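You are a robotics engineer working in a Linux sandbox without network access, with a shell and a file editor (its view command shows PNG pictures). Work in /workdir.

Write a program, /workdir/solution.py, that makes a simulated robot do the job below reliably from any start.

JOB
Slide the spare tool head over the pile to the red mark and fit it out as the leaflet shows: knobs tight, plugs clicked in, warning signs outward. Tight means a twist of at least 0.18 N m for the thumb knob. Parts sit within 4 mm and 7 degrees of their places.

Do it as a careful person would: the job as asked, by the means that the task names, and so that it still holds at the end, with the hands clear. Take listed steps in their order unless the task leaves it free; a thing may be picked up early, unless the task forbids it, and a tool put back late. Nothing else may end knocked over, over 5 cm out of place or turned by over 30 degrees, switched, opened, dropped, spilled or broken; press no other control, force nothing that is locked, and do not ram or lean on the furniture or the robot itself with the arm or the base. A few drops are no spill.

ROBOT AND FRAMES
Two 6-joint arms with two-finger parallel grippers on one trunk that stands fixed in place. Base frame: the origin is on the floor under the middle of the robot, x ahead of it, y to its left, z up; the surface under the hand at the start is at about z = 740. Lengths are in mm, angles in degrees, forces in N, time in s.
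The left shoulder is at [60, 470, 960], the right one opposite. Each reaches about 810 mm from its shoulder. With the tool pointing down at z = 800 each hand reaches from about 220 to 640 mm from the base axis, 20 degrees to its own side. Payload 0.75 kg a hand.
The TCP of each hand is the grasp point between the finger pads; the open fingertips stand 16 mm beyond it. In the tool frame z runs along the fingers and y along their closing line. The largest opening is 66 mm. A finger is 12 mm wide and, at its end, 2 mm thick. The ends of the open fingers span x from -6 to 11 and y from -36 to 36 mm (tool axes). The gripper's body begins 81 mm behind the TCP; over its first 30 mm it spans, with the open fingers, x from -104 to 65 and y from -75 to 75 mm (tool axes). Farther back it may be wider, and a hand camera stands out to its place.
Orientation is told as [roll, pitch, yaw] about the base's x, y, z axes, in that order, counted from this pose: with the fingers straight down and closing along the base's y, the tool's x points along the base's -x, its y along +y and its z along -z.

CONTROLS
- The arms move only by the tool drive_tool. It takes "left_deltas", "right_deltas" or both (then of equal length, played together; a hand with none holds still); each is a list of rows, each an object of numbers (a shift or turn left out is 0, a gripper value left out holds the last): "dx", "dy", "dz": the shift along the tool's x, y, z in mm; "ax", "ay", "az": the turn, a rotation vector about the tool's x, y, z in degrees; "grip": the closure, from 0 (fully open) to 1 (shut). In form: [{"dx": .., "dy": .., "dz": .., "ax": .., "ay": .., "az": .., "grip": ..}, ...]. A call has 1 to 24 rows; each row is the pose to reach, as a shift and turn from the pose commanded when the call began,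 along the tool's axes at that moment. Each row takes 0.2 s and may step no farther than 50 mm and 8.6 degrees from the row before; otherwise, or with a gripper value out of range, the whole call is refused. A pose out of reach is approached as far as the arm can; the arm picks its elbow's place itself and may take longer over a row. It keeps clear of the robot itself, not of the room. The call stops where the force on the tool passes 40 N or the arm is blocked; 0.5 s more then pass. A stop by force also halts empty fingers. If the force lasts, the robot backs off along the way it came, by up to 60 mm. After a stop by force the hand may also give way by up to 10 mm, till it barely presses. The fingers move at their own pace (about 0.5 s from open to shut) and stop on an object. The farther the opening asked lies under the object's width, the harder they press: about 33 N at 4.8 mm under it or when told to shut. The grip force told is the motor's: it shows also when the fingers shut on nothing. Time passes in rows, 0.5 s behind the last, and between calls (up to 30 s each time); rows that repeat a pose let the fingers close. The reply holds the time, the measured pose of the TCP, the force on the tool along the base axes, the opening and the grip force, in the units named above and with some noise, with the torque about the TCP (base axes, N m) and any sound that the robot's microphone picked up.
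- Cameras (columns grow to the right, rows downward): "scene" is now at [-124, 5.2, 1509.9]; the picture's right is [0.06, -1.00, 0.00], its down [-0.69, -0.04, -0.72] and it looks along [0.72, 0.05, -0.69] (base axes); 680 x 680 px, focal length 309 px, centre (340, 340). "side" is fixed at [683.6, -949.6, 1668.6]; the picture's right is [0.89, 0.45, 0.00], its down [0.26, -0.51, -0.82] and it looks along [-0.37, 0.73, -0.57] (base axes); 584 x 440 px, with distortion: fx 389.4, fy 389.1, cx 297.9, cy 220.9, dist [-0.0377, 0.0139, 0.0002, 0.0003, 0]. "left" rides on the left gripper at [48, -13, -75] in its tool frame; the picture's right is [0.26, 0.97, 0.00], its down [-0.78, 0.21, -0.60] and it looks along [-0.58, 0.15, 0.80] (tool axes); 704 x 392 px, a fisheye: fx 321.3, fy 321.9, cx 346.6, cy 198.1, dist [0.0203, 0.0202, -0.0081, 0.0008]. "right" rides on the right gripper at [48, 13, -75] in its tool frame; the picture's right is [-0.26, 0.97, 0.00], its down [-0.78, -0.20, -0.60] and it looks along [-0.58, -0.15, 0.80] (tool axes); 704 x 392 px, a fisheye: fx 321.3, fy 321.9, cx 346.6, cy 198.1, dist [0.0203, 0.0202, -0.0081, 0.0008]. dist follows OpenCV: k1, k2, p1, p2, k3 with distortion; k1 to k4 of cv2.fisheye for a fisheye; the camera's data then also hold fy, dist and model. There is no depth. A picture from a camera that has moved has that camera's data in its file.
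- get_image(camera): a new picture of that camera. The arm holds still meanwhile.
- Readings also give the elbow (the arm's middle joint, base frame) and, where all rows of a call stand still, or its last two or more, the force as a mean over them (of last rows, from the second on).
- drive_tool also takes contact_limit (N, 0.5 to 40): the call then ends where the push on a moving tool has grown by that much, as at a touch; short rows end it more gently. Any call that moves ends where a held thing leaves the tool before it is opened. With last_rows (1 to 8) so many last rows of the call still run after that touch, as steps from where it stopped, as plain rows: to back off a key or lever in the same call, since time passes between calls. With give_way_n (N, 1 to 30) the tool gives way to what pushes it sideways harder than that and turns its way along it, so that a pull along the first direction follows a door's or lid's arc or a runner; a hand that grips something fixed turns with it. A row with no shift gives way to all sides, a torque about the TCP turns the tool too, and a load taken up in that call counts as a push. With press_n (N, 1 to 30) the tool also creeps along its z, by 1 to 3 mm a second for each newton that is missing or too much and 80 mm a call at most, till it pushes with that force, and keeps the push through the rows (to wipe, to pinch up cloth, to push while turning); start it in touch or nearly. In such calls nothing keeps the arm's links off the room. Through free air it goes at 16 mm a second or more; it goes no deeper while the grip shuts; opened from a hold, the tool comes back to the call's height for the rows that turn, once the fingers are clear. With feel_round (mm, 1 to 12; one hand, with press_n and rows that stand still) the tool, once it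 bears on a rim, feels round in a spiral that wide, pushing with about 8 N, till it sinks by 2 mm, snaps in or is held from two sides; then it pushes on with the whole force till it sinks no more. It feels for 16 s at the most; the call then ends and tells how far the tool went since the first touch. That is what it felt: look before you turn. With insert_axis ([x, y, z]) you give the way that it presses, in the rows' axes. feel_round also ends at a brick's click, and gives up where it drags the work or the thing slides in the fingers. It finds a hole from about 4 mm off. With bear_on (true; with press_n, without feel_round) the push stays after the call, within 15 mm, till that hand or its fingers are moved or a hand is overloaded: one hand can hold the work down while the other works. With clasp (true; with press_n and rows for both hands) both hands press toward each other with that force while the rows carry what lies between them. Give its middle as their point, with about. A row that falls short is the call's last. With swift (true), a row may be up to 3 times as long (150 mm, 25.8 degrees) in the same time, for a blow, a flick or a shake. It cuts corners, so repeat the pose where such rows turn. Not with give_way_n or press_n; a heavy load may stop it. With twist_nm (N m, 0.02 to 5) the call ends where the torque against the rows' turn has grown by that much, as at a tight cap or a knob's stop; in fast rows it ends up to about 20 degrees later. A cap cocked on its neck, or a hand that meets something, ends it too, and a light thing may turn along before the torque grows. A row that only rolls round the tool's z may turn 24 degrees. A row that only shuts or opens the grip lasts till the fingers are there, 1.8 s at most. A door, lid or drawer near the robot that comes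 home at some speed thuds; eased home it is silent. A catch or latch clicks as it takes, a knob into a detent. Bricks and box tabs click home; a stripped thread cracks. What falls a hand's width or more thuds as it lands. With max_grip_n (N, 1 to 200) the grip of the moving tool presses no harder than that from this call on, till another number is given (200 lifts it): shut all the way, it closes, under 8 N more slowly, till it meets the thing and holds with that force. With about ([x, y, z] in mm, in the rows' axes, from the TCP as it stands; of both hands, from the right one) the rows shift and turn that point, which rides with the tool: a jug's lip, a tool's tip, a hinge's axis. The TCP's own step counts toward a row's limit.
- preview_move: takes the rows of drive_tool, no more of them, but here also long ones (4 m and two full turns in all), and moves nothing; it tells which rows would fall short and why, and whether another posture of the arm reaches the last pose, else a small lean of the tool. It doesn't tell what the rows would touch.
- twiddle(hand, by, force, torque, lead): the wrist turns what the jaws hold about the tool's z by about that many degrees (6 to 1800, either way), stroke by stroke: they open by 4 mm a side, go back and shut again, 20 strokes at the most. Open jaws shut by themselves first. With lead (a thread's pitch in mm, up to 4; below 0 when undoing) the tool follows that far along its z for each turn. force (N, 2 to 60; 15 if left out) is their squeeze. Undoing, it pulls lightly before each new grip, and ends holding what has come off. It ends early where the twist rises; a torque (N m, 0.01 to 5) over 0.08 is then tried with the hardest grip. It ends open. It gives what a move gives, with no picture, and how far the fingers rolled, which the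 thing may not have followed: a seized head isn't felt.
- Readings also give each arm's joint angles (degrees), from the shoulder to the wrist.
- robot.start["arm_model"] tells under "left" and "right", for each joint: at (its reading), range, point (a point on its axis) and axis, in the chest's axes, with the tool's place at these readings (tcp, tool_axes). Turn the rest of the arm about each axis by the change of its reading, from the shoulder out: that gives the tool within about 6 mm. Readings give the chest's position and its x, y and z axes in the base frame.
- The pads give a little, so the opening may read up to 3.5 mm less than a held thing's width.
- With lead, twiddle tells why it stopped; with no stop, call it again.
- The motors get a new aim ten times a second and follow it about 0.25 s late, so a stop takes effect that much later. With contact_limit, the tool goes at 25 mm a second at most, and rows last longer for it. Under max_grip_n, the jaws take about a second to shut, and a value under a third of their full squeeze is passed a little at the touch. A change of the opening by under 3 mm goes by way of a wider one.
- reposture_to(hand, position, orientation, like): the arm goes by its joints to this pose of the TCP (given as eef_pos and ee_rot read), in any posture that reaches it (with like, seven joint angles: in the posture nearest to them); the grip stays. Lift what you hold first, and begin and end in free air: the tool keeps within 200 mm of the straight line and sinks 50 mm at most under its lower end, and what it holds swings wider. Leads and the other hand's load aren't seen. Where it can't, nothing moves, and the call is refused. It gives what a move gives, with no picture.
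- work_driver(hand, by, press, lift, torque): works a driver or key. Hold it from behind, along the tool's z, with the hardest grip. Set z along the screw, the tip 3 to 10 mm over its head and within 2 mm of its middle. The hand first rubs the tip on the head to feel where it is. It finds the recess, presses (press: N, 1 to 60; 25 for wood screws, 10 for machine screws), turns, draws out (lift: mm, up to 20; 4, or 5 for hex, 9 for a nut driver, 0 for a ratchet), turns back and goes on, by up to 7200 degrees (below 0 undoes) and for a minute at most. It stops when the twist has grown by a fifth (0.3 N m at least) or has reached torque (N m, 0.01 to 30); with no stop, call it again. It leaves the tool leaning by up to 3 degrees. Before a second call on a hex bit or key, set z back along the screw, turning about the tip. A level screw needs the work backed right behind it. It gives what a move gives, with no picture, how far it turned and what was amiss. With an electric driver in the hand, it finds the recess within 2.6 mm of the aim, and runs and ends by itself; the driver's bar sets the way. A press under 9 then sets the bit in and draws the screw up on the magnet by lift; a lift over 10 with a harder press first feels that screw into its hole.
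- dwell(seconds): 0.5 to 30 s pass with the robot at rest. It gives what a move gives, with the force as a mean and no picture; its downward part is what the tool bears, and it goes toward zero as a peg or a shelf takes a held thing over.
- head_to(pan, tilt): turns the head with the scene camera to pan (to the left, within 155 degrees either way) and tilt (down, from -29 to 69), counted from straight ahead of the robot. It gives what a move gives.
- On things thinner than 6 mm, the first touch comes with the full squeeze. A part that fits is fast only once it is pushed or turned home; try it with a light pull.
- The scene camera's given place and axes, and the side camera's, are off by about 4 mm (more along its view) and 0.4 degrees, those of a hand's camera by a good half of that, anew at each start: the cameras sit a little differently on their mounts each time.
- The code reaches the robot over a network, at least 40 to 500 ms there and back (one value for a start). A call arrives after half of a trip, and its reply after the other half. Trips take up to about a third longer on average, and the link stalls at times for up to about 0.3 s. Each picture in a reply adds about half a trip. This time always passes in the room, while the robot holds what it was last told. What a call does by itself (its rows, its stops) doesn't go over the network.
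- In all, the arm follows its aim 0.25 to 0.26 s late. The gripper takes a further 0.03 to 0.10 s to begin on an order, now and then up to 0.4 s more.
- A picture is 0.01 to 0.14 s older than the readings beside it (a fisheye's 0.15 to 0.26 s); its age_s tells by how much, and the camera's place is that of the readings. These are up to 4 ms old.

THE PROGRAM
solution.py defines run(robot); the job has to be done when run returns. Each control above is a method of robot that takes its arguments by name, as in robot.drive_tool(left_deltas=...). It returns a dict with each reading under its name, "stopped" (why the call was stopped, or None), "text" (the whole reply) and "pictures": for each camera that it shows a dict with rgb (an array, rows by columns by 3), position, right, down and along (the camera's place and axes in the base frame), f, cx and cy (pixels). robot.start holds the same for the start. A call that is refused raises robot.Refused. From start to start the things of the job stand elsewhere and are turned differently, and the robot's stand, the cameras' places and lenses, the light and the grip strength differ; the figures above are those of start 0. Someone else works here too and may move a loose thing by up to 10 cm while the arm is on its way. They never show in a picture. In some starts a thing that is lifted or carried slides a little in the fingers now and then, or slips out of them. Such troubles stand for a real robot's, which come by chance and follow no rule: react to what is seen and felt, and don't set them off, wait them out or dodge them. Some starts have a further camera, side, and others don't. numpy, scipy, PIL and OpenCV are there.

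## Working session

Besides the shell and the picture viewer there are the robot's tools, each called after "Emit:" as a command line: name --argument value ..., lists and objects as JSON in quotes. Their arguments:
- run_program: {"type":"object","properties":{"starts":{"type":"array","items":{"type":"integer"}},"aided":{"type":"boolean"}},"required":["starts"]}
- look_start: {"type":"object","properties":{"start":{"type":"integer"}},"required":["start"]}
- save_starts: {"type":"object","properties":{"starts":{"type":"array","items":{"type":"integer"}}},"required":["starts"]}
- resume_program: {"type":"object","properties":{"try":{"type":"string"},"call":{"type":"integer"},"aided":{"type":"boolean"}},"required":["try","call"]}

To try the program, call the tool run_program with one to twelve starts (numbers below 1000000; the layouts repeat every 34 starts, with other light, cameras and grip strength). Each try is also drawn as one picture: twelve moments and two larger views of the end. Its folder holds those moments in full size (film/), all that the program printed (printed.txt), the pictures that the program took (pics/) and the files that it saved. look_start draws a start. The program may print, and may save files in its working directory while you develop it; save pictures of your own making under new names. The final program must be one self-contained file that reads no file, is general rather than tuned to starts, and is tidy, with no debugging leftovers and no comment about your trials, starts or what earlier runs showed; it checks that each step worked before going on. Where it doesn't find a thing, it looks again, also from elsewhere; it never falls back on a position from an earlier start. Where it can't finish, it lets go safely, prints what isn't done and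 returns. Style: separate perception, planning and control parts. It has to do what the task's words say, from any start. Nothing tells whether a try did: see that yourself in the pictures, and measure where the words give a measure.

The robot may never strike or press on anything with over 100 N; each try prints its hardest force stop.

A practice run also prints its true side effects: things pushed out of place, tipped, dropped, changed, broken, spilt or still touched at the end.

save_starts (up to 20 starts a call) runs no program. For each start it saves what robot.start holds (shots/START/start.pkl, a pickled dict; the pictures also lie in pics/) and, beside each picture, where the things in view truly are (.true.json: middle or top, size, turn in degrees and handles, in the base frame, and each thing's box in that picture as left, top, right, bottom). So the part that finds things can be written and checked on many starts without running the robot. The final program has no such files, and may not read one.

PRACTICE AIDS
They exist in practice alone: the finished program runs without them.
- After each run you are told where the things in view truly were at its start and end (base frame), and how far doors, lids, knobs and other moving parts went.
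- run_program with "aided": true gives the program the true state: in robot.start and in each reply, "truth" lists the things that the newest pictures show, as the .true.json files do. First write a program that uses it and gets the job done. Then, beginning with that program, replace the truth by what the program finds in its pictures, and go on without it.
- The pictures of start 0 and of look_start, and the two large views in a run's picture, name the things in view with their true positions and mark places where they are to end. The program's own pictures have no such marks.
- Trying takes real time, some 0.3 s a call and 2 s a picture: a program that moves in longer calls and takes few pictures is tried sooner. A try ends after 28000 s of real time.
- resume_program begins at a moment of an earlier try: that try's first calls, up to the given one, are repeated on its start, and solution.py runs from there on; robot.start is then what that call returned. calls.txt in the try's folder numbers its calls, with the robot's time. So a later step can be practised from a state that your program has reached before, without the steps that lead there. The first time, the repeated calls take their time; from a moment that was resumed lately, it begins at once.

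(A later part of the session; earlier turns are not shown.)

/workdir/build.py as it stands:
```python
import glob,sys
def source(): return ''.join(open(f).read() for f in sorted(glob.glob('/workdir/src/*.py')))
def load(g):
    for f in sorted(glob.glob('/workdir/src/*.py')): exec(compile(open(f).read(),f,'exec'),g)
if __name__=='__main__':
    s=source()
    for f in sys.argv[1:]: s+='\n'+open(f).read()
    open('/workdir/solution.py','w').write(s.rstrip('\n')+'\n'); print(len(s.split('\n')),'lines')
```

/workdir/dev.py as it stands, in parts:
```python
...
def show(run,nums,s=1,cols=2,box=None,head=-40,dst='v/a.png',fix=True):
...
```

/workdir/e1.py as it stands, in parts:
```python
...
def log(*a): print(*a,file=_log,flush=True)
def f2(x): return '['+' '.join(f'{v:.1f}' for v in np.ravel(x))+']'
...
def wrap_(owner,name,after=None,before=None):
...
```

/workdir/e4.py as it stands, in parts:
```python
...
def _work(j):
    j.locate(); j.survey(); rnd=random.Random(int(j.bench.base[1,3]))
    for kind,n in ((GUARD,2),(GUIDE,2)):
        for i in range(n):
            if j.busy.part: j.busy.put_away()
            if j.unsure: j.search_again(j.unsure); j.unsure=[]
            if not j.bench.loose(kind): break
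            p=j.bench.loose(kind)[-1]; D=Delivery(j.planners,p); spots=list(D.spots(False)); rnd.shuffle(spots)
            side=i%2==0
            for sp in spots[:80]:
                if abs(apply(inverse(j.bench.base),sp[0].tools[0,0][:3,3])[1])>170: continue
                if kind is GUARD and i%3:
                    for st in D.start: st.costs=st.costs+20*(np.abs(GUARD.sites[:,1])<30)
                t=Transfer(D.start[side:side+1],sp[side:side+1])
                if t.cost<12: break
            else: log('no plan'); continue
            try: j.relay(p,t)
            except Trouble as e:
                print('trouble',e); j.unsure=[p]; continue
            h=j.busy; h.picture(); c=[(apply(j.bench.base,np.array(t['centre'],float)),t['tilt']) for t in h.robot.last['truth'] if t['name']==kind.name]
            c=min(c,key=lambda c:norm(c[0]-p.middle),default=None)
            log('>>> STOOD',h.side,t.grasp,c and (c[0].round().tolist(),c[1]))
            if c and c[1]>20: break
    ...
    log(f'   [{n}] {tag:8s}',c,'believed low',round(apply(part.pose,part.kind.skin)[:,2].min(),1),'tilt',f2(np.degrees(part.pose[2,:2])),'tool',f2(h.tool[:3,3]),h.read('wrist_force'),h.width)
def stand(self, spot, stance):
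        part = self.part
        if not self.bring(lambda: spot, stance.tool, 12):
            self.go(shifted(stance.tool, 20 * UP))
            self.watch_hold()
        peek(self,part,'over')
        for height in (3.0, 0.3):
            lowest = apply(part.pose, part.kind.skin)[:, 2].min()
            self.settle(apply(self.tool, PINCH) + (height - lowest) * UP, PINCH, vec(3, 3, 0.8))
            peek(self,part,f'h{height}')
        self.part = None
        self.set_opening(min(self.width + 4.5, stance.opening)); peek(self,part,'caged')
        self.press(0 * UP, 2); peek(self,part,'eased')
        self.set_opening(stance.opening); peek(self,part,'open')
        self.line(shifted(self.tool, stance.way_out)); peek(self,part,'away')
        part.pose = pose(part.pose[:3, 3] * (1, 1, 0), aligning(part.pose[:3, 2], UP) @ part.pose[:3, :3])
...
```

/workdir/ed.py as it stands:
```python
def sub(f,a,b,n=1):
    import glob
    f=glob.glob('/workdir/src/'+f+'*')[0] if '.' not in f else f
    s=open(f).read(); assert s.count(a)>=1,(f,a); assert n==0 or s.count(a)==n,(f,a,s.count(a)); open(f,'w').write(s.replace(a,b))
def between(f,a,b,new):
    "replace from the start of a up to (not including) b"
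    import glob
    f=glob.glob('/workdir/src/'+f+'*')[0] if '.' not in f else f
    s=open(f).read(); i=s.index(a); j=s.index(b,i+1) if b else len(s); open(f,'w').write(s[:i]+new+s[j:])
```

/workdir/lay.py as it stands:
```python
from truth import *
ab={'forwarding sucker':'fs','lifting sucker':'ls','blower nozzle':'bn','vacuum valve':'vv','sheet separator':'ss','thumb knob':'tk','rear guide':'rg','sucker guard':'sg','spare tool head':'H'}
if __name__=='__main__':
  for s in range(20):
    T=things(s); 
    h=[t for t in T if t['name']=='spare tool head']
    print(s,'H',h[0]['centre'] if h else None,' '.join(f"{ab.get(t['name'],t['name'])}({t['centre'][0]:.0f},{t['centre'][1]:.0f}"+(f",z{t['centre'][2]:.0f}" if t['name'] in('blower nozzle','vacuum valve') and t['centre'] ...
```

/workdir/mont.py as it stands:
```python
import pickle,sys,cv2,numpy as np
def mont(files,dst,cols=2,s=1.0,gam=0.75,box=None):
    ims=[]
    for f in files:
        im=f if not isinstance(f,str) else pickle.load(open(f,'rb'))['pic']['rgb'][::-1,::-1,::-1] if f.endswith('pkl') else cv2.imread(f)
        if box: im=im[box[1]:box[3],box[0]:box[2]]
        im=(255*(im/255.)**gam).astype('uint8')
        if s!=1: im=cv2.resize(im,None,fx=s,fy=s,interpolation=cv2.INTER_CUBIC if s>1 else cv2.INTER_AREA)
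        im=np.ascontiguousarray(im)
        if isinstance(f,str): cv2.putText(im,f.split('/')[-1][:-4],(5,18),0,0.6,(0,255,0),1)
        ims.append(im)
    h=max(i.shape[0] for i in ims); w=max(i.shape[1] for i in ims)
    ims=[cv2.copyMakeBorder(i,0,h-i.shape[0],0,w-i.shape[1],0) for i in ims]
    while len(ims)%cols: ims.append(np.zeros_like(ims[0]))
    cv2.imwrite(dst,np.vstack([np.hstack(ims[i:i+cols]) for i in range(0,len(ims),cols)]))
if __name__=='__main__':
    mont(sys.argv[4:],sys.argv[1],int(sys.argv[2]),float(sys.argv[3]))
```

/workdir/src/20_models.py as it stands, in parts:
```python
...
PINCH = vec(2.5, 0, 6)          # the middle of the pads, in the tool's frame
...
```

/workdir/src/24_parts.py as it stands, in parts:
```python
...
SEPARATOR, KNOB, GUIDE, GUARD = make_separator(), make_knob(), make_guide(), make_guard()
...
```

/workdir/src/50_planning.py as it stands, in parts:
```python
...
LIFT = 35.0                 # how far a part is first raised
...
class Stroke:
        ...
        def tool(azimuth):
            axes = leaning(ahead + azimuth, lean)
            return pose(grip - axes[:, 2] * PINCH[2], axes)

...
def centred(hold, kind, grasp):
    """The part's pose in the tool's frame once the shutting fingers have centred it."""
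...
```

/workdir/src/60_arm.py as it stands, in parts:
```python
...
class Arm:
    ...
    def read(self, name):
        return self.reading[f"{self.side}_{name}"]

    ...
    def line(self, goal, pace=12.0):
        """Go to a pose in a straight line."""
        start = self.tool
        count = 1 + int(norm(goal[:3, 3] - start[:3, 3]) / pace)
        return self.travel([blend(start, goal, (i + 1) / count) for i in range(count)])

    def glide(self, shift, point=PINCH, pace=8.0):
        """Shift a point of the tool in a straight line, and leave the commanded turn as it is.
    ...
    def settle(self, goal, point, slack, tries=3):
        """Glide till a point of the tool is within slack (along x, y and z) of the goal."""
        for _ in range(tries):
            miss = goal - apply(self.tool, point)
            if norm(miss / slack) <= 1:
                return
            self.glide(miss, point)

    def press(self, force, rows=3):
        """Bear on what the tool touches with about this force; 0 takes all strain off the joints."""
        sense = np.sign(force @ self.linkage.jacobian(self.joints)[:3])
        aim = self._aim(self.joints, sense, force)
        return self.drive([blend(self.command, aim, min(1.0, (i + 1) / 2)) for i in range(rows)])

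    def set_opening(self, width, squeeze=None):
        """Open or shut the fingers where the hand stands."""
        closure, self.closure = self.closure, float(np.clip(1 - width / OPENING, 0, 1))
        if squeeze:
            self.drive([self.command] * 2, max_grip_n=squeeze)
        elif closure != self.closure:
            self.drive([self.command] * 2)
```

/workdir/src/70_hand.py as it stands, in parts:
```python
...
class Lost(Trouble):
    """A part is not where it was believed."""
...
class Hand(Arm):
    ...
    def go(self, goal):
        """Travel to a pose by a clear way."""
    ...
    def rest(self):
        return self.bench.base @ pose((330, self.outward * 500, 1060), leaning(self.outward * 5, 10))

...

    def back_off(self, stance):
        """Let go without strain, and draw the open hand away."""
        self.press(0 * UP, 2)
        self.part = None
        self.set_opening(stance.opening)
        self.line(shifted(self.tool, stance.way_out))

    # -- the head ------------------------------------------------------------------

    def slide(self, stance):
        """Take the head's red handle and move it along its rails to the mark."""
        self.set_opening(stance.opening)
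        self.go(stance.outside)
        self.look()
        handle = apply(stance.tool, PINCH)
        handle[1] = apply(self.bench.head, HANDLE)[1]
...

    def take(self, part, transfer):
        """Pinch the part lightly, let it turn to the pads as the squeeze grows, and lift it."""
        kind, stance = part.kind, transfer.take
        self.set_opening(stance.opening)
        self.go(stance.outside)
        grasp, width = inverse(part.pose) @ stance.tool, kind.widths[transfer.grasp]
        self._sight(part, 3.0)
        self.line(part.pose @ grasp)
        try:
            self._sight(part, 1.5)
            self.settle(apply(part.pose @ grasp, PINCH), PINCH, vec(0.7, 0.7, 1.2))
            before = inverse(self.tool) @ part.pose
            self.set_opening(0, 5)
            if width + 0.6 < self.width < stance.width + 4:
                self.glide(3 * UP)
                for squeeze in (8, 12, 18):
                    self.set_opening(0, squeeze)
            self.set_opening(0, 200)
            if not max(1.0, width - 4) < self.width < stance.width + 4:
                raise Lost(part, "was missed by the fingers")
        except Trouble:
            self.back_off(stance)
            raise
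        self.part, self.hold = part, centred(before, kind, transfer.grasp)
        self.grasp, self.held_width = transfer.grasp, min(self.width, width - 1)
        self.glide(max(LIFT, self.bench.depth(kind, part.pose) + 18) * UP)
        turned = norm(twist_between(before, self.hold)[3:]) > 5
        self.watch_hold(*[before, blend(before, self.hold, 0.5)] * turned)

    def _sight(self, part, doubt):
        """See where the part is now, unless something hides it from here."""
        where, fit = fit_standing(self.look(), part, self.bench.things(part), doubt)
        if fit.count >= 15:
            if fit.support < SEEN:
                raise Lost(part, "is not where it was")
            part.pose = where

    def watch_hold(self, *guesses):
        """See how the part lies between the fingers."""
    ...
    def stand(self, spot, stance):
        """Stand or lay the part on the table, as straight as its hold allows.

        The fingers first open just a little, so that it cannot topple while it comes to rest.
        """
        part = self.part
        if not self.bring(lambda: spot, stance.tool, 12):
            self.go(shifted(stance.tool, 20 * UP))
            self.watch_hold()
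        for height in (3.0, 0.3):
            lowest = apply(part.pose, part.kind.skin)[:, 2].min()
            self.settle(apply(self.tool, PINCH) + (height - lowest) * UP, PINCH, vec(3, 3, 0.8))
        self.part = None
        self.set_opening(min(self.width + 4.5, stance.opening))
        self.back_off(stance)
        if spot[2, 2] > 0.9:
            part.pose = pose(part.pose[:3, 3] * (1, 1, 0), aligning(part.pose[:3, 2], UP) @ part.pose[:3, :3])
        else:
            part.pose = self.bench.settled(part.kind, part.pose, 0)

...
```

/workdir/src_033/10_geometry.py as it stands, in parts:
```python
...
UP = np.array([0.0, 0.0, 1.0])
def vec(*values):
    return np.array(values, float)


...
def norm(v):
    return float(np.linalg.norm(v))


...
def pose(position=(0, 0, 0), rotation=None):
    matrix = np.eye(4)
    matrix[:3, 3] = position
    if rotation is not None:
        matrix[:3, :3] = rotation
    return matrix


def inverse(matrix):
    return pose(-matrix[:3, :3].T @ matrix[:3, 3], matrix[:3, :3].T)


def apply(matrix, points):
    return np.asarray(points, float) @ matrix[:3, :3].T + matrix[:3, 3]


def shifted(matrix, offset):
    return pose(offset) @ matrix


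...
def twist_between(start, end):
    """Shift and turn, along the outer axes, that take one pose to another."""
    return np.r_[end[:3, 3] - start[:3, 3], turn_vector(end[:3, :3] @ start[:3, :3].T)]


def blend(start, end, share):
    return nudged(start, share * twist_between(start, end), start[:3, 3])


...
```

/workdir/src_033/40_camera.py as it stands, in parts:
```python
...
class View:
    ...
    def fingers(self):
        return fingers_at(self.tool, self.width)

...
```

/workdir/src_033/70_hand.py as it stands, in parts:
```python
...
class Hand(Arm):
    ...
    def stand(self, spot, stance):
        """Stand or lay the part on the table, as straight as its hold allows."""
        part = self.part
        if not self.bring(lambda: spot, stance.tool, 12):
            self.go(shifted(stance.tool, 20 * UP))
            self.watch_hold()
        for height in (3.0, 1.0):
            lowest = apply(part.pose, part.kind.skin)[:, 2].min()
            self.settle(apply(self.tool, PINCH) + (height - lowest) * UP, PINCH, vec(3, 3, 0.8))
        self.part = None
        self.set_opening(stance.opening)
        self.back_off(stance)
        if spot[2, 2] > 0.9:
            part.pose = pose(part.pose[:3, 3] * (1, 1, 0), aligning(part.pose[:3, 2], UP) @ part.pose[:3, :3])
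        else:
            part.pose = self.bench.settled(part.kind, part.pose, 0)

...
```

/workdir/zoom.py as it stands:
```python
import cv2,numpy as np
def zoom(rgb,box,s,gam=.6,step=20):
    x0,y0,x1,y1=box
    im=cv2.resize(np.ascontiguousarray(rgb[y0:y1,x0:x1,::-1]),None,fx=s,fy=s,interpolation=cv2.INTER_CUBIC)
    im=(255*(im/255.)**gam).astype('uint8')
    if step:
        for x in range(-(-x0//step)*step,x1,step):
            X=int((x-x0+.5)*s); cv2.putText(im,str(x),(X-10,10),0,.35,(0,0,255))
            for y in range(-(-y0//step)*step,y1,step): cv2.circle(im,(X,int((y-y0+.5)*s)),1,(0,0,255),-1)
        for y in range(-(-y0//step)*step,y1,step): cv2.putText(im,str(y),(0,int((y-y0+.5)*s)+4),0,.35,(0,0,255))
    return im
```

```bash
cd /workdir; for s in 4 7; do awk '/== searched/{p=1} p' runs/039_start$s/log.txt | cut -c1-190 | tail -n +2| grep -v "pre \|squeeze\|TRUTH" | head -42; done
```

```text
== sg 0 right 1 g 8 20/90 20/0 cost 1.7 t 137.0
   [35] held [-1.1 0.5 -0.9 0.6 -0.2 0.0] 0.92 97 cam None w 2.9
   [36] held [0.2 -0.0 0.1 -0.5 -0.3 0.1] 0.9 99 cam 0.75 w 2.9
   [37] over     ([365.0, -1.0, 774.0], 1, 180.0, [750.0, 799.0]) believed low 11.6 tilt [-0.3 0.0] tool [-175.0 27.9 61.8] [1.0, 2.8, 3.7] 2.9
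   [38] h3.0     ([365.0, 0.0, 766.0], 1, 180.0, [741.0, 790.0]) believed low 2.8 tilt [-0.1 0.1] tool [-175.0 28.8 53.4] [-8.7, -14.9, 1.7] 2.9
   [39] h0.3     ([365.0, 0.0, 764.0], 0, -180.0, [740.0, 788.0]) believed low 1.0 tilt [0.3 0.1] tool [-175.1 29.1 51.4] [7.6, 14.7, 2.9] 2.9
   [40] caged    ([365.0, 0.0, 764.0], 0, -180.0, [740.0, 788.0]) believed low 1.0 tilt [0.3 0.1] tool [-175.4 28.0 50.6] [3.6, 5.7, -0.5] 7.7
   [41] eased    ([365.0, 0.0, 764.0], 0, -180.0, [740.0, 788.0]) believed low 1.0 tilt [0.3 0.1] tool [-175.8 27.6 50.2] [0.0, -2.4, -1.1] 7.7
   [42] open     ([365.0, 0.0, 764.0], 0, -180.0, [740.0, 788.0]) believed low 1.0 tilt [0.3 0.1] tool [-175.9 27.6 50.3] [-0.6, -1.2, -1.2] 19.7
   [43] away     ([365.0, 0.0, 764.0], 0, -180.0, [740.0, 788.0]) believed low 1.0 tilt [0.3 0.1] tool [-184.8 27.4 92.9] [0.5, -0.3, -7.8] 19.7
>>> STOOD right 8 ([-176.0, 28.0, 26.0], 0)
no plan
== rg 0 right 1 g 91 10/90 10/90 cost 1.2 t 174.4
   [46] held [0.4 0.6 -0.8 0.8 -0.0 -0.3] 0.64 115 cam 0.61 w 17.3
   [47] held [0.3 0.1 -0.5 0.1 -0.0 0.1] 0.64 113 cam 0.72 w 17.3
   [48] over     ([365.0, -121.0, 787.0], 0, -91.0, [750.0, 825.0]) believed low 11.9 tilt [-0.1 -0.4] tool [-175.5 -89.1 83.2] [1.5, 0.6, 4.0] 17.3
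   [49] h3.0     ([364.0, -122.0, 778.0], 0, -91.0, [741.0, 815.0]) believed low 2.3 tilt [-0.1 -0.4] tool [-176.3 -90.0 73.5] [1.3, 1.0, 3.4] 17.3
   [50] h0.3     ([364.0, -121.0, 777.0], 1, -91.0, [740.0, 814.0]) believed low 0.9 tilt [-0.3 -0.5] tool [-175.8 -89.0 72.5] [9.1, 9.9, 0.9] 17.3
   [51] caged    ([364.0, -121.0, 777.0], 0, -91.0, [740.0, 814.0]) believed low 0.9 tilt [-0.3 -0.5] tool [-177.4 -90.8 70.9] [5.9, 4.8, -1.6] 21.4
   [52] eased    ([364.0, -121.0, 777.0], 0, -91.0, [740.0, 814.0]) believed low 0.9 tilt [-0.3 -0.5] tool [-177.5 -90.9 70.9] [0.9, -1.0, -1.4] 21.4
   [53] open     ([364.0, -121.0, 777.0], 0, -91.0, [740.0, 814.0]) believed low 0.9 tilt [-0.3 -0.5] tool [-177.4 -91.0 70.9] [1.3, 1.2, -0.1] 33.4
   [54] away     ([364.0, -121.0, 777.0], 0, -91.0, [740.0, 814.0]) believed low 0.9 tilt [-0.3 -0.5] tool [-177.4 -94.8 113.9] [-0.6, -0.2, -7.7] 33.4
>>> STOOD right 91 ([-178.0, -93.0, 39.0], 0)
== rg 0 left 1 g 11 52/-0 50/-90 cost 9.8 t 204.0
   [57] held [-0.9 -0.6 0.3 -1.5 1.8 -0.0] 0.74 94 cam 0.65 w 25.4
   [58] held [0.8 0.5 7.3 0.4 -28.3 -1.1] 0.38 117 cam 0.65 w 25.4
   [59] held [-0.8 -0.2 0.6 3.2 1.6 -2.2] 0.75 69 cam 0.65 w 25.4
   [60] held [0.1 -0.0 0.2 0.4 0.4 0.3] 0.68 70 cam 0.56 w 25.4
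   [61] over     ([389.0, -161.0, 782.0], 0, 178.0, [745.0, 819.0]) believed low 6.1 tilt [-0.9 0.1] tool [-150.9 -124.2 76.1] [-0.9, 1.3, 2.8] 25.4
   [62] h3.0     ([390.0, -160.0, 778.0], 0, 178.0, [741.0, 815.0]) believed low 1.7 tilt [-1.1 -0.1] tool [-149.9 -123.6 72.1] [-16.6, 22.2, 3.9] 25.4
   [63] h0.3     ([390.0, -160.0, 777.0], 0, 178.0, [740.0, 814.0]) believed low 1.0 tilt [-1.2 -0.1] tool [-149.8 -123.5 71.2] [-15.1, 19.7, 4.0] 25.4
   [64] caged    ([390.0, -160.0, 777.0], 0, 178.0, [740.0, 814.0]) believed low 1.0 tilt [-1.2 -0.1] tool [-149.8 -124.0 71.8] [-15.3, 19.4, 4.3] 29.5
   [65] eased    ([390.0, -160.0, 777.0], 0, 178.0, [740.0, 814.0]) believed low 1.0 tilt [-1.2 -0.1] tool [-149.6 -124.9 74.0] [-4.2, 6.4, -0.9] 29.5
   [66] open     ([390.0, -160.0, 777.0], 0, 178.0, [740.0, 814.0]) believed low 1.0 tilt [-1.2 -0.1] tool [-149.2 -124.2 73.2] [-6.1, 8.3, 0.8] 41.5
   [67] away     ([390.0, -160.0, 777.0], 0, 178.0, [740.0, 814.0]) believed low 1.0 tilt [-1.2 -0.1] tool [-150.0 -103.6 112.5] [15.4, -21.1, -6.1] 41.5
>>> STOOD left 11 ([-152.0, -132.0, 39.0], 0)
>>> Not done: the head is not at the mark; 2 x sheet separator not fitted; 2 x thumb knob not fitted; 2 x lifting sucker not fitted; 2 x forwarding sucker not fitted; 1 x vacuum valve not fi
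real time 181 robot 249.2 MB 381 cpu 32
== sg 0 right 1 g 8 20/90 20/50 cost 1.2 t 109.3
   [29] held [-0.3 0.3 -0.7 -0.6 0.8 0.4] 0.92 89 cam None w 2.9
   [30] held [-0.4 0.1 -0.1 0.7 -1.0 -0.4] 0.93 86 cam 0.63 w 2.9
   [31] over     ([365.0, -78.0, 776.0], 1, -130.0, [751.0, 800.0]) believed low 11.7 tilt [0.8 0.7] tool [-175.2 -96.9 60.5] [0.9, 1.8, 4.2] 2.9
   [32] h3.0     ([365.0, -78.0, 766.0], 1, -130.0, [742.0, 790.0]) believed low 2.7 tilt [0.7 0.6] tool [-175.8 -97.0 51.2] [0.0, 0.1, 3.6] 2.9
   [33] h0.3     ([365.0, -78.0, 764.0], 1, -130.0, [740.0, 789.0]) believed low 0.4 tilt [0.7 0.8] tool [-175.1 -96.6 49.3] [0.6, 0.4, 6.8] 2.9
   [34] caged    ([365.0, -78.0, 764.0], 0, -130.0, [740.0, 788.0]) believed low 0.4 tilt [0.7 0.8] tool [-175.4 -96.6 47.8] [1.9, 3.8, 4.3] 7.8
   [35] eased    ([365.0, -78.0, 764.0], 0, -130.0, [740.0, 788.0]) believed low 0.4 tilt [0.7 0.8] tool [-175.2 -97.4 47.4] [-2.4, -4.8, -1.9] 7.8
   [36] open     ([365.0, -78.0, 764.0], 0, -130.0, [740.0, 788.0]) believed low 0.4 tilt [0.7 0.8] tool [-175.9 -97.0 47.6] [-4.9, -3.5, -0.7] 19.8
   [37] away     ([365.0, -78.0, 764.0], 0, -130.0, [740.0, 788.0]) believed low 0.4 tilt [0.7 0.8] tool [-180.8 -104.2 90.4] [8.6, 9.4, -5.8] 19.8
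>>> STOOD right 8 ([-184.0, -95.0, 25.0], 0)
no plan
== rg 0 right 1 g 9 30/-0 30/90 cost 4.8 t 149.1
   [40] held [-1.0 0.7 -1.9 1.7 -0.8 1.3] 0.61 128 cam None w 25.5
   [41] held [-0.8 -0.1 0.9 -0.4 2.1 -0.3] 0.74 129 cam 0.55 w 25.5
   [42] held [-0.2 -0.0 0.2 0.0 0.3 -0.2] 0.76 129 cam 0.56 w 25.5
   [43] over     ([365.0, 123.0, 780.0], 1, 1.0, [743.0, 818.0]) believed low 4.5 tilt [-0.9 0.1] tool [-174.8 98.8 73.7] [15.1, 24.1, -6.2] 25.5
   [44] h3.0     ([367.0, 126.0, 783.0], 2, 1.0, [746.0, 821.0]) believed low 7.3 tilt [-0.1 -0.4] tool [-173.3 100.8 76.5] [-6.7, -8.9, -3.7] 25.5
   [45] h0.3     ([369.0, 127.0, 777.0], 3, 1.0, [740.0, 815.0]) believed low 1.3 tilt [1.1 -0.8] tool [-172.3 101.4 70.3] [13.2, 19.0, -0.4] 25.5
   [46] caged    ([365.0, 103.0, 769.0], 53, 37.0, [735.0, 804.0]) believed low 1.3 tilt [1.1 -0.8] tool [-173.1 98.7 66.6] [5.5, 6.6, -2.2] 30.4
   [47] eased    ([385.0, 102.0, 747.0], 84, -2.0, [735.0, 760.0]) believed low 1.3 tilt [1.1 -0.8] tool [-173.3 98.4 66.6] [-9.2, -10.8, -1.7] 30.4
   [48] open     ([385.0, 102.0, 747.0], 84, -2.0, [735.0, 760.0]) believed low 1.3 tilt [1.1 -0.8] tool [-172.4 98.2 67.4] [-8.1, -11.5, 0.3] 41.3
   [49] away     ([385.0, 102.0, 747.0], 84, -2.0, [735.0, 760.0]) believed low 1.3 tilt [1.1 -0.8] tool [-173.9 74.6 104.8] [11.8, 19.6, -4.0] 41.3
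>>> STOOD right 9 ([-166.0, 85.0, 8.0], 84)
>>> Not done: the head is not at the mark; 2 x sheet separator not fitted; 2 x thumb knob not fitted; 2 x lifting sucker not fitted; 2 x forwarding sucker not fitted; 1 x vacuum valve not fi
real time 134 robot 195.6 MB 324 cpu 19
```

```bash
cd /workdir; awk '/== searched/{p=1} p' runs/038_start11/log.txt | cut -c1-250 | tail -n +2| head -16; python -c "
from dev import *
show('038_start11',[27,28,29,30,31,32],fix=True,head=0,cols=3)"
```

```text
== sg 0 right 1 g 8 28/97 20/0 cost 4.5 t 109.8
   [27] pre [-0.6 0.6 0.0 0.0 0.0 -0.2] 0.77 92 cam (0.65, 162)
   [28] pre [1.3 1.9 0.0 0.0 0.0 0.7] 0.75 139 cam None
   squeeze 5 8.0
   squeeze 8 6.3
   squeeze 12 5.9
   squeeze 18 5.9
   [29] held [-0.9 0.1 -2.5 -3.7 -2.4 -0.0] 0.77 78 cam None w 3.5
   [30] held [-0.8 -0.0 0.9 1.0 -2.6 -1.3] 0.42 79 cam None w 3.5
   [31] held [0.2 -0.2 -0.1 4.0 0.4 -1.8] 0.8 79 cam None w 3.5
   ! right 139.1 ['stopped in row 6 (right hand): the force on the tool passed its limit at 40 N (the readings are from after the stop); the commanded pose is now the measured one']
>>> trouble the right hand was stopped on its way
   [32] held [1.5 0.5 0.9 3.8 10.9 -0.3] 0.59 108 cam 0.67 w 2.8
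   [33] held [-2.0 0.2 -0.2 1.6 -2.8 -1.6] 0.84 107 cam 0.69 w 2.8
   [34] held [-0.2 -0.1 0.4 -0.0 -0.2 -0.1] 0.84 106 cam 0.69 w 2.8
   TRUTH sucker guard [-137. -315.   22.]
```

View /workdir/v/a.png

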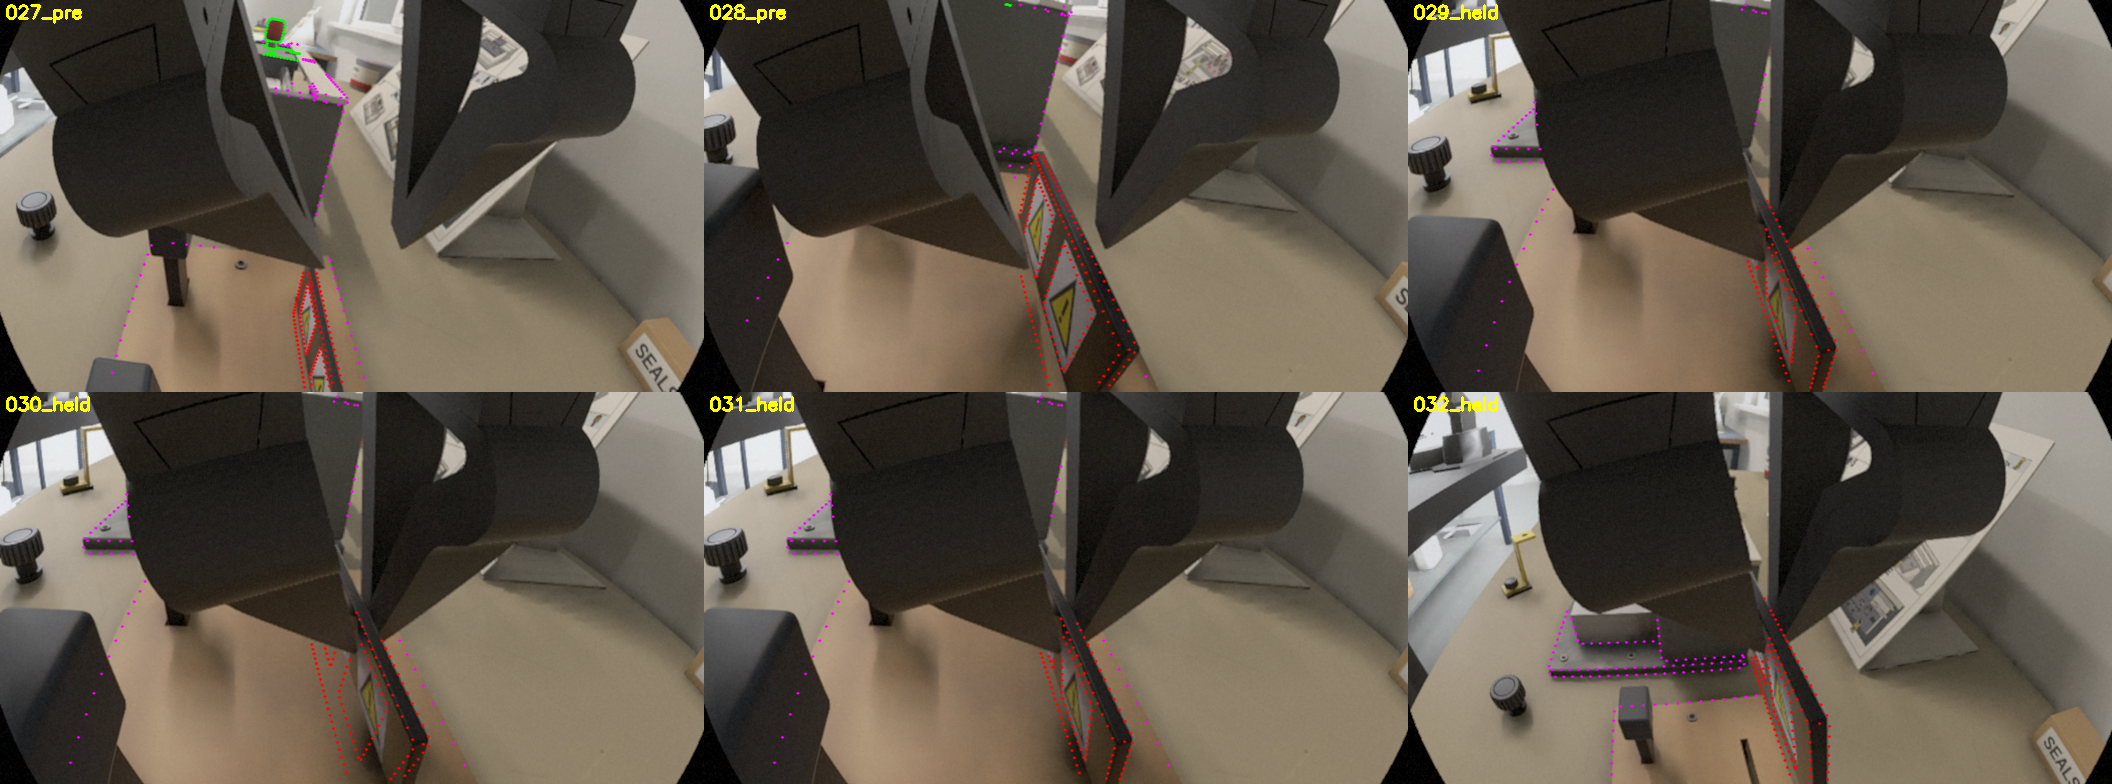

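```bash
cd /workdir; cat > /tmp/e.py <<'EOF'
from ed import *
between('70','    def take(self, part, transfer):','    def _sight(self','''    def take(self, part, transfer):
        """Pinch the part and lift it."""
        kind, stance = part.kind, transfer.take
        self.set_opening(stance.opening)
        self.go(stance.outside)
        grasp, width = inverse(part.pose) @ stance.tool, kind.widths[transfer.grasp]
        self._sight(part, 3.0)
        self.line(part.pose @ grasp)
        try:
            self._sight(part, 1.5)
            self.settle(apply(part.pose @ grasp, PINCH), PINCH, vec(0.7, 0.7, 1.2))
            before, depth = inverse(self.tool) @ part.pose, self.bench.depth(kind, part.pose)
            height = self.tool[2, 3] + max(LIFT, depth + 18)
            self._pinch(width + 0.6, stance.width + 4, depth)
            if not max(1.0, width - 4) < self.width < stance.width + 4:
                raise Lost(part, "was missed by the fingers")
            self.part, self.hold = part, centred(before, kind, transfer.grasp)
            self.grasp, self.held_width = transfer.grasp, min(self.width, width - 1)
            self.glide((height - self.tool[2, 3]) * UP)
            if self.tool[2, 3] < height - 14:
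                raise Lost(part, "is stuck")
        except Trouble:
            self.back_off(stance)
            raise
        turned = norm(twist_between(before, self.hold)[3:]) > 5
        self.watch_hold(*[before, blend(before, self.hold, 0.5)] * turned)

    def _pinch(self, square, widest, depth):
        """Shut the fingers. A part that is askew to them is raised off the ground first, to turn to the pads."""
        self.set_opening(0, 5)
        if square < self.width < widest:
            self.glide((3 + max(0.0, depth)) * UP)
            for squeeze in (8, 12, 18):
                self.set_opening(0, squeeze)
        self.set_opening(0, 200)

''')
between('70','    def back_off(self, stance):','    # -- the head','''    def back_off(self, stance, fence=False):
        """Let go without strain, and draw the open hand away.

        fence: the fingers first open just a little, so that a part cannot topple as it comes to rest.
        """
        self.press(0 * UP, 2)
        self.part = None
        if fence:
            self.set_opening(min(self.width + 5.5, stance.opening))
        self.set_opening(stance.opening)
        self.line(shifted(self.tool, stance.way_out))

''')
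sub('70','''        """Stand or lay the part on the table, as straight as its hold allows.

        The fingers first open just a little, so that it cannot topple while it comes to rest.
        """''','''        """Stand or lay the part on the table, as straight as its hold allows."""''')
sub('70','for height in (3.0, 0.3):','for height in (4.5, 1.7):')
sub('70','''        self.part = None
        self.set_opening(min(self.width + 4.5, stance.opening))
        self.back_off(stance)
''','''        self.back_off(stance, fence=True)
''')
s=open('e4.py').read()
s=s[:s.index('def stand(')].replace('((GUARD,2),(GUIDE,2))','((GUARD,7),(GUIDE,4))').replace('t.cost<12','t.cost<(12 if i==0 or kind is GUARD and i%3 else 4)')
s+='''wrap_(Hand,'back_off',before=lambda a,st,fence=False:fence and log('   release low',round(apply(a.part.pose,a.part.kind.skin)[:,2].min(),1),f2(np.degrees(a.part.pose[2,:2])),f2(a.tool[:3,3])))
wrap_(Arm,'set_opening',lambda r,a,w,sq=None:not sq and a.tool[2,3]<90 and log('   open',round(w,1),f2(a.tool[:3,3])))
'''
open('e4.py','w').write(s)
EOF
python /tmp/e.py; python build.py e1.py e4.py
```

```text
2868 lines
```

Emit:
run_program --starts '[4,7,11,12]' --aided true

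```text
start 4: the program ran to its end; ended at 366 s after 232 calls; force stops 0; side effects: none; picture: runs/040_start4/film.png
truly, at the start (base frame, mm): lifting sucker middle [325.0, 169.0, 777.0], turned 121.0 degrees; forwarding sucker middle [659.0, 39.0, 777.0], turned 74.0 degrees; sheet separator middle [422.0, -469.0, 774.0], turned 170.0 degrees; rear guide middle [545.0, -340.0, 777.0], turned -90.0 degrees; lifting sucker middle [366.0, 325.0, 777.0], turned 28.0 degrees; forwarding sucker middle [670.0, 148.0, 777.0], turned -146.0 degrees; sheet separator middle [450.0, -267.0, 774.0], turned -22.0 degrees; rear guide middle [545.0, -430.0, 777.0], turned -90.0 degrees; sucker guard middle [615.0, -385.0, 764.0], turned -90.0 degrees; blower nozzle middle [376.0, 122.0, 763.0], turned 40.0 degrees; thumb knob middle [516.0, -578.0, 754.0], turned -115.0 degrees; blower nozzle middle [401.0, 161.0, 763.0], turned 145.0 degrees; thumb knob middle [379.0, -306.0, 754.0], turned 89.0 degrees; vacuum valve middle [450.0, 179.0, 761.0], turned 6.0 degrees; spare tool head middle [539.0, -29.0, 836.0], slid to 0.0 (shut 0.0, open 40.0)
truly, at the end (base frame, mm): lifting sucker middle [325.0, 169.0, 777.0], turned 121.0 degrees; forwarding sucker middle [659.0, 39.0, 777.0], turned 74.0 degrees; sheet separator middle [422.0, -469.0, 774.0], turned 170.0 degrees; rear guide middle [545.0, -340.0, 777.0], turned -90.0 degrees; lifting sucker middle [366.0, 325.0, 777.0], turned 28.0 degrees; forwarding sucker middle [670.0, 148.0, 777.0], turned -146.0 degrees; sheet separator middle [450.0, -267.0, 774.0], turned -22.0 degrees; rear guide middle [362.0, 0.0, 777.0], turned 1.0 degrees; sucker guard middle [344.0, -98.0, 742.0],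 turned -51.0 degrees; blower nozzle middle [376.0, 122.0, 763.0], turned 40.0 degrees; thumb knob middle [516.0, -578.0, 754.0], turned -115.0 degrees; blower nozzle middle [401.0, 161.0, 763.0], turned 145.0 degrees; thumb knob middle [379.0, -306.0, 754.0], turned 89.0 degrees; vacuum valve middle [450.0, 179.0, 761.0], turned 6.0 degrees
truly, parts that move: spare tool head slides from 0 (shut) to 40 (open) mm: 0 at the start, 0 to 0 on the way, 0 at the end
Not done: the head is not at the mark; 2 x sheet separator not fitted; 2 x thumb knob not fitted; 2 x lifting sucker not fitted; 2 x forwarding sucker not fitted; 1 x vacuum valve not fitted; 2 x blower nozzle not fitted; 1 x sucker guard not fitted; 2 x rear guide not fitted.

start 7: the program ran to its end; ended at 227 s after 133 calls; force stops 0; side effects: head fore1 on the floor; picture: runs/040_start7/film.png
truly, at the start (base frame, mm): lifting sucker middle [489.0, 215.0, 777.0], turned -39.0 degrees; forwarding sucker middle [696.0, 164.0, 777.0], turned 0.0 degrees; sheet separator middle [680.0, -130.0, 774.0], turned 73.0 degrees; rear guide middle [545.0, -290.0, 777.0], turned -90.0 degrees; lifting sucker middle [655.0, 328.0, 777.0], turned -130.0 degrees; forwarding sucker middle [388.0, 65.0, 777.0], turned 170.0 degrees; sheet separator middle [477.0, -479.0, 774.0], turned 169.0 degrees; rear guide middle [545.0, -380.0, 777.0], turned -90.0 degrees; sucker guard middle [615.0, -335.0, 764.0], turned -90.0 degrees; blower nozzle middle [663.0, 425.0, 763.0], turned -41.0 degrees; thumb knob middle [699.0, -195.0, 754.0], turned 16.0 degrees; blower nozzle middle [441.0, 96.0, 763.0], turned 53.0 degrees; thumb knob middle [471.0, -272.0, 754.0], turned 70.0 degrees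; vacuum valve middle [390.0, 378.0, 761.0], turned -33.0 degrees; spare tool head middle [539.0, 21.0, 836.0], slid to 0.0 (shut 0.0, open 40.0)
truly, at the end (base frame, mm): lifting sucker middle [489.0, 215.0, 777.0], turned -39.0 degrees; forwarding sucker middle [696.0, 164.0, 777.0], turned 0.0 degrees; sheet separator middle [680.0, -130.0, 774.0], turned 73.0 degrees; rear guide middle [545.0, -290.0, 777.0], turned -90.0 degrees; lifting sucker middle [655.0, 328.0, 777.0], turned -130.0 degrees; forwarding sucker middle [258.0, 166.0, 16.0], turned -105.0 degrees; sheet separator middle [477.0, -479.0, 774.0], turned 169.0 degrees; rear guide middle [416.0, 34.0, 747.0], turned -8.0 degrees; sucker guard middle [367.0, -29.0, 742.0], turned 176.0 degrees; blower nozzle middle [663.0, 425.0, 763.0], turned -41.0 degrees; thumb knob middle [699.0, -195.0, 754.0], turned 16.0 degrees; blower nozzle middle [441.0, 96.0, 763.0], turned 53.0 degrees; thumb knob middle [471.0, -272.0, 754.0], turned 70.0 degrees; vacuum valve middle [390.0, 378.0, 761.0], turned -33.0 degrees
truly, parts that move: spare tool head slides from 0 (shut) to 40 (open) mm: 0 at the start, 0 to 0 on the way, 0 at the end
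Not done: the head is not at the mark; 2 x sheet separator not fitted; 2 x thumb knob not fitted; 2 x lifting sucker not fitted; 2 x forwarding sucker not fitted; 1 x vacuum valve not fitted; 2 x blower nozzle not fitted; 1 x sucker guard not fitted; 2 x rear guide not fitted.

start 11: the program ran to its end; ended at 387 s after 234 calls; force stops 0; side effects: head lift0 on the floor; picture: runs/040_start11/film.png
truly, at the start (base frame, mm): lifting sucker middle [434.0, 166.0, 777.0], turned -51.0 degrees; forwarding sucker middle [421.0, 265.0, 777.0], turned 34.0 degrees; sheet separator middle [418.0, 2.0, 774.0], turned -51.0 degrees; rear guide middle [595.0, -240.0, 777.0], turned -90.0 degrees; lifting sucker middle [739.0, 266.0, 777.0], turned 140.0 degrees; forwarding sucker middle [622.0, 498.0, 777.0], turned -127.0 degrees; sheet separator middle [452.0, -328.0, 774.0], turned -72.0 degrees; rear guide middle [595.0, -330.0, 777.0], turned -90.0 degrees; sucker guard middle [665.0, -285.0, 764.0], turned -90.0 degrees; blower nozzle middle [750.0, 507.0, 763.0], turned -124.0 degrees; thumb knob middle [474.0, -189.0, 754.0], turned -96.0 degrees; blower nozzle middle [730.0, 169.0, 763.0], turned 168.0 degrees; thumb knob middle [545.0, -348.0, 754.0], turned -160.0 degrees; vacuum valve middle [587.0, 263.0, 761.0], turned -146.0 degrees; spare tool head middle [589.0, 71.0, 836.0], slid to 0.0 (shut 0.0, open 40.0)
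truly, at the end (base frame, mm): lifting sucker middle [-176.0, 605.0, 13.0], turned 119.0 degrees; forwarding sucker middle [421.0, 266.0, 777.0], turned 33.0 degrees; sheet separator middle [418.0, 2.0, 774.0], turned -51.0 degrees; rear guide middle [595.0, -240.0, 777.0], turned -90.0 degrees; lifting sucker middle [739.0, 266.0, 777.0], turned 140.0 degrees; forwarding sucker middle [622.0, 498.0, 777.0], turned -127.0 degrees; sheet separator middle [452.0, -328.0, 774.0], turned -72.0 degrees; rear guide middle [417.0, 133.0, 747.0], turned -142.0 degrees; sucker guard middle [412.0, 73.0, 764.0], turned 0.0 degrees; blower nozzle middle [750.0, 507.0, 763.0], turned -124.0 degrees; thumb knob middle [474.0, -189.0, 754.0], turned -96.0 degrees; blower nozzle middle [730.0, 169.0, 763.0], turned 168.0 degrees; thumb knob middle [545.0, -348.0, 754.0], turned -160.0 degrees
truly, parts that move: spare tool head slides from 0 (shut) to 40 (open) mm: 0 at the start, 0 to 0 on the way, 0 at the end
Not done: the head is not at the mark; 2 x sheet separator not fitted; 2 x thumb knob not fitted; 2 x lifting sucker not fitted; 2 x forwarding sucker not fitted; 1 x vacuum valve not fitted; 2 x blower nozzle not fitted; 1 x sucker guard not fitted; 2 x rear guide not fitted.

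start 12: the program ran to its end; ended at 362 s after 193 calls; force stops 0; side effects: none; picture: runs/040_start12/film.png
truly, at the start (base frame, mm): lifting sucker middle [407.0, 382.0, 777.0], turned 27.0 degrees; forwarding sucker middle [713.0, 109.0, 777.0], turned 45.0 degrees; rear guide middle [595.0, -240.0, 777.0], turned -90.0 degrees; lifting sucker middle [532.0, 486.0, 777.0], turned -18.0 degrees; forwarding sucker middle [387.0, -25.0, 777.0], turned -13.0 degrees; sheet separator middle [413.0, -278.0, 774.0], turned -61.0 degrees; rear guide middle [595.0, -330.0, 777.0], turned -90.0 degrees; sucker guard middle [665.0, -285.0, 764.0], turned -90.0 degrees; blower nozzle middle [450.0, 524.0, 763.0], turned -61.0 degrees; thumb knob middle [449.0, -440.0, 754.0], turned 36.0 degrees; blower nozzle middle [421.0, 298.0, 763.0], turned -128.0 degrees; thumb knob middle [430.0, -110.0, 754.0], turned -173.0 degrees; vacuum valve middle [740.0, 262.0, 761.0], turned -15.0 degrees; spare tool head middle [589.0, 71.0, 836.0], slid to 0.0 (shut 0.0, open 40.0)
truly, at the end (base frame, mm): lifting sucker middle [407.0, 382.0, 777.0], turned 27.0 degrees; forwarding sucker middle [713.0, 109.0, 777.0], turned 45.0 degrees; sheet separator middle [657.0, -468.0, 774.0], turned -137.0 degrees; rear guide middle [595.0, -240.0, 777.0], turned -90.0 degrees; lifting sucker middle [532.0, 486.0, 777.0], turned -18.0 degrees; forwarding sucker middle [387.0, -25.0, 777.0], turned -13.0 degrees; sheet separator middle [413.0, -278.0, 774.0], turned -61.0 degrees; rear guide middle [472.0, 45.0, 752.0], turned 141.0 degrees; sucker guard middle [443.0, 163.0, 742.0], turned -110.0 degrees; blower nozzle middle [450.0, 524.0, 763.0],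 turned -61.0 degrees; thumb knob middle [449.0, -440.0, 754.0], turned 36.0 degrees; thumb knob middle [430.0, -110.0, 754.0], turned -173.0 degrees; vacuum valve middle [740.0, 262.0, 761.0], turned -15.0 degrees
truly, parts that move: spare tool head slides from 0 (shut) to 40 (open) mm: 0 at the start, 0 to 0 on the way, 0 at the end
trouble the rear guide slipped out of the right hand
trouble the rear guide is stuck
Not done: the head is not at the mark; 2 x sheet separator not fitted; 2 x thumb knob not fitted; 2 x lifting sucker not fitted; 2 x forwarding sucker not fitted; 1 x vacuum valve not fitted; 2 x blower nozzle not fitted; 1 x sucker guard not fitted; 2 x rear guide not fitted.
```

```bash
cd /workdir; for s in 4 7 11 12; do echo "--- $s"; grep "STOOD\|^== [sr]g\|>>> t\|no plan\|  !\|release" runs/040_start$s/log.txt | cut -c1-130 | awk '/^==/{printf "\n"} {printf "%s ",$0}' | sed 's/== //; s/   */ /g; s/>>> STOOD [a-z]* [0-9]*/->/'; done
```

```text
--- 4

sg 0 right 1 g 10 40/90 40/0 cost 4.3 t 132.9 release low 1.7 [0.4 -0.5] [-174.3 108.9 51.8] -> ([-176.0, 106.0, 24.0], 0) no plan no plan 
sg 0 left 1 g 70 10/180 10/-0 cost 1.9 t 170.1 release low 1.5 [0.8 -0.1] [-177.0 32.9 48.3] -> ([-179.0, 31.0, 24.0], 0) no plan no plan 
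sg 0 right 1 g 71 20/-0 20/-50 cost 1.5 t 210.7 release low 2.1 [-0.2 -0.1] [-178.9 -55.5 52.9] -> ([-199.0, -70.0, 2.0], 90) 
rg 0 right 1 g 8 20/-0 20/90 cost 1.9 t 241.4 release low 2.3 [-0.9 0.5] [-171.9 68.8 71.2] -> ([-174.0, 65.0, 37.0], 0) 
rg 0 left 1 g 91 10/-0 10/-90 cost 1.0 t 273.2 release low 1.7 [-0.2 0.4] [-150.7 72.2 73.1] -> ([-152.0, 71.0, 37.0], 0) 
rg 0 right 1 g 92 20/90 20/90 cost 1.0 t 303.1 release low 2.4 [0.7 1.2] [-148.6 -9.3 76.1] -> ([-150.0, -12.0, 36.0], 0) 
rg 0 left 1 g 92 20/-90 20/-0 cost 1.2 t 332.8 release low 2.2 [0.2 0.2] [-173.9 31.6 73.9] -> ([-180.0, 28.0, 37.0], 0) --- 7

sg 0 right 1 g 8 20/90 20/0 cost 1.8 t 101.4 release low 2.2 [1.0 0.4] [-172.4 -65.5 51.7] -> ([-182.0, -44.0, 2.0], 90) 
rg 0 right 1 g 95 50/90 50/50 cost 3.5 t 141.8 release low 2.5 [-0.2 -0.3] [-153.4 134.0 73.3] -> ([-160.0, 139.0, 36.0], 0) 
rg 0 left 1 g 92 20/-130 20/-90 cost 1.2 t 181.5 release low 4.7 [0.5 -1.4] [-148.9 -24.9 75.6] ! left 219.9 ['heard: thud, thud'] -> ([-133.0, 15.0, 7.0], 84) --- 11

sg 0 right 1 g 8 28/97 20/0 cost 4.5 t 109.3 release low 2.3 [-0.2 1.1] [-173.3 -158.7 59.5] -> ([-187.0, -159.0, 24.0], 0) 
sg 0 left 1 g 132 36/-173 35/-180 cost 6.3 t 151.3 release low 1.6 [0.6 0.4] [-220.2 2.4 42.5] -> ([-187.0, 1.0, 22.0], 0) 
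sg 0 right 1 g 133 45/-180 45/-180 cost 6.8 t 189.1 release low 1.1 [0.0 -0.8] [-224.7 1.5 40.4] -> ([-190.0, 0.0, 22.0], 0) 
sg 0 left 1 g 69 0/-180 0/-50 cost 2.0 t 222.9 release low 1.3 [0.8 0.4] [-147.0 0.1 50.6] -> ([-164.0, 4.0, 22.0], 0) no plan 
sg 0 left 1 g 128 36/137 35/180 cost 7.4 t 264.2 release low 1.1 [0.1 0.1] [-222.6 2.1 44.0] -> ([-191.0, 1.0, 22.0], 0) no plan 
rg 0 right 1 g 92 20/90 20/50 cost 0.9 t 305.8 release low 1.5 [-0.1 -0.6] [-149.6 -159.8 73.5] -> ([-159.0, -158.0, 37.0], 0) 
rg 0 left 1 g 10 40/-40 40/-90 cost 3.5 t 343.1 release low 1.9 [0.8 1.3] [-149.9 47.5 78.5] ! left 379.4 ['heard: thud'] -> ([-186.0, 61.0, 5.0], 84) --- 12

sg 0 right 1 g 9 32/84 30/90 cost 5.2 t 192.2 release low 1.7 [-0.2 0.6] [-146.9 -24.5 51.8] -> ([-151.0, -19.0, 22.0], 0) 
sg 0 left 1 g 128 36/83 35/90 cost 6.8 t 233.0 release low 1.2 [-2.4 1.0] [-151.8 139.7 44.0] -> ([-153.0, 98.0, -1.0], 90) 
rg 0 right 1 g 94 40/90 40/-0 cost 2.8 t 266.8 ! right 288.3 ['stopped in row 5 (right hand): the held thing left the tool; the commanded pose is now the measured one'] >>> trouble the rear guide slipped out of the right hand no plan 
rg 0 right 1 g 92 20/90 20/90 cost 1.2 t 304.1 release low 1.8 [-0.7 -1.0] [-123.0 -107.8 71.0] -> ([-128.0, -103.0, 35.0], 0) 
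rg 0 left 1 g 93 30/-90 30/-90 cost 2.6 t 332.1 >>> trouble the rear guide is stuck 
```

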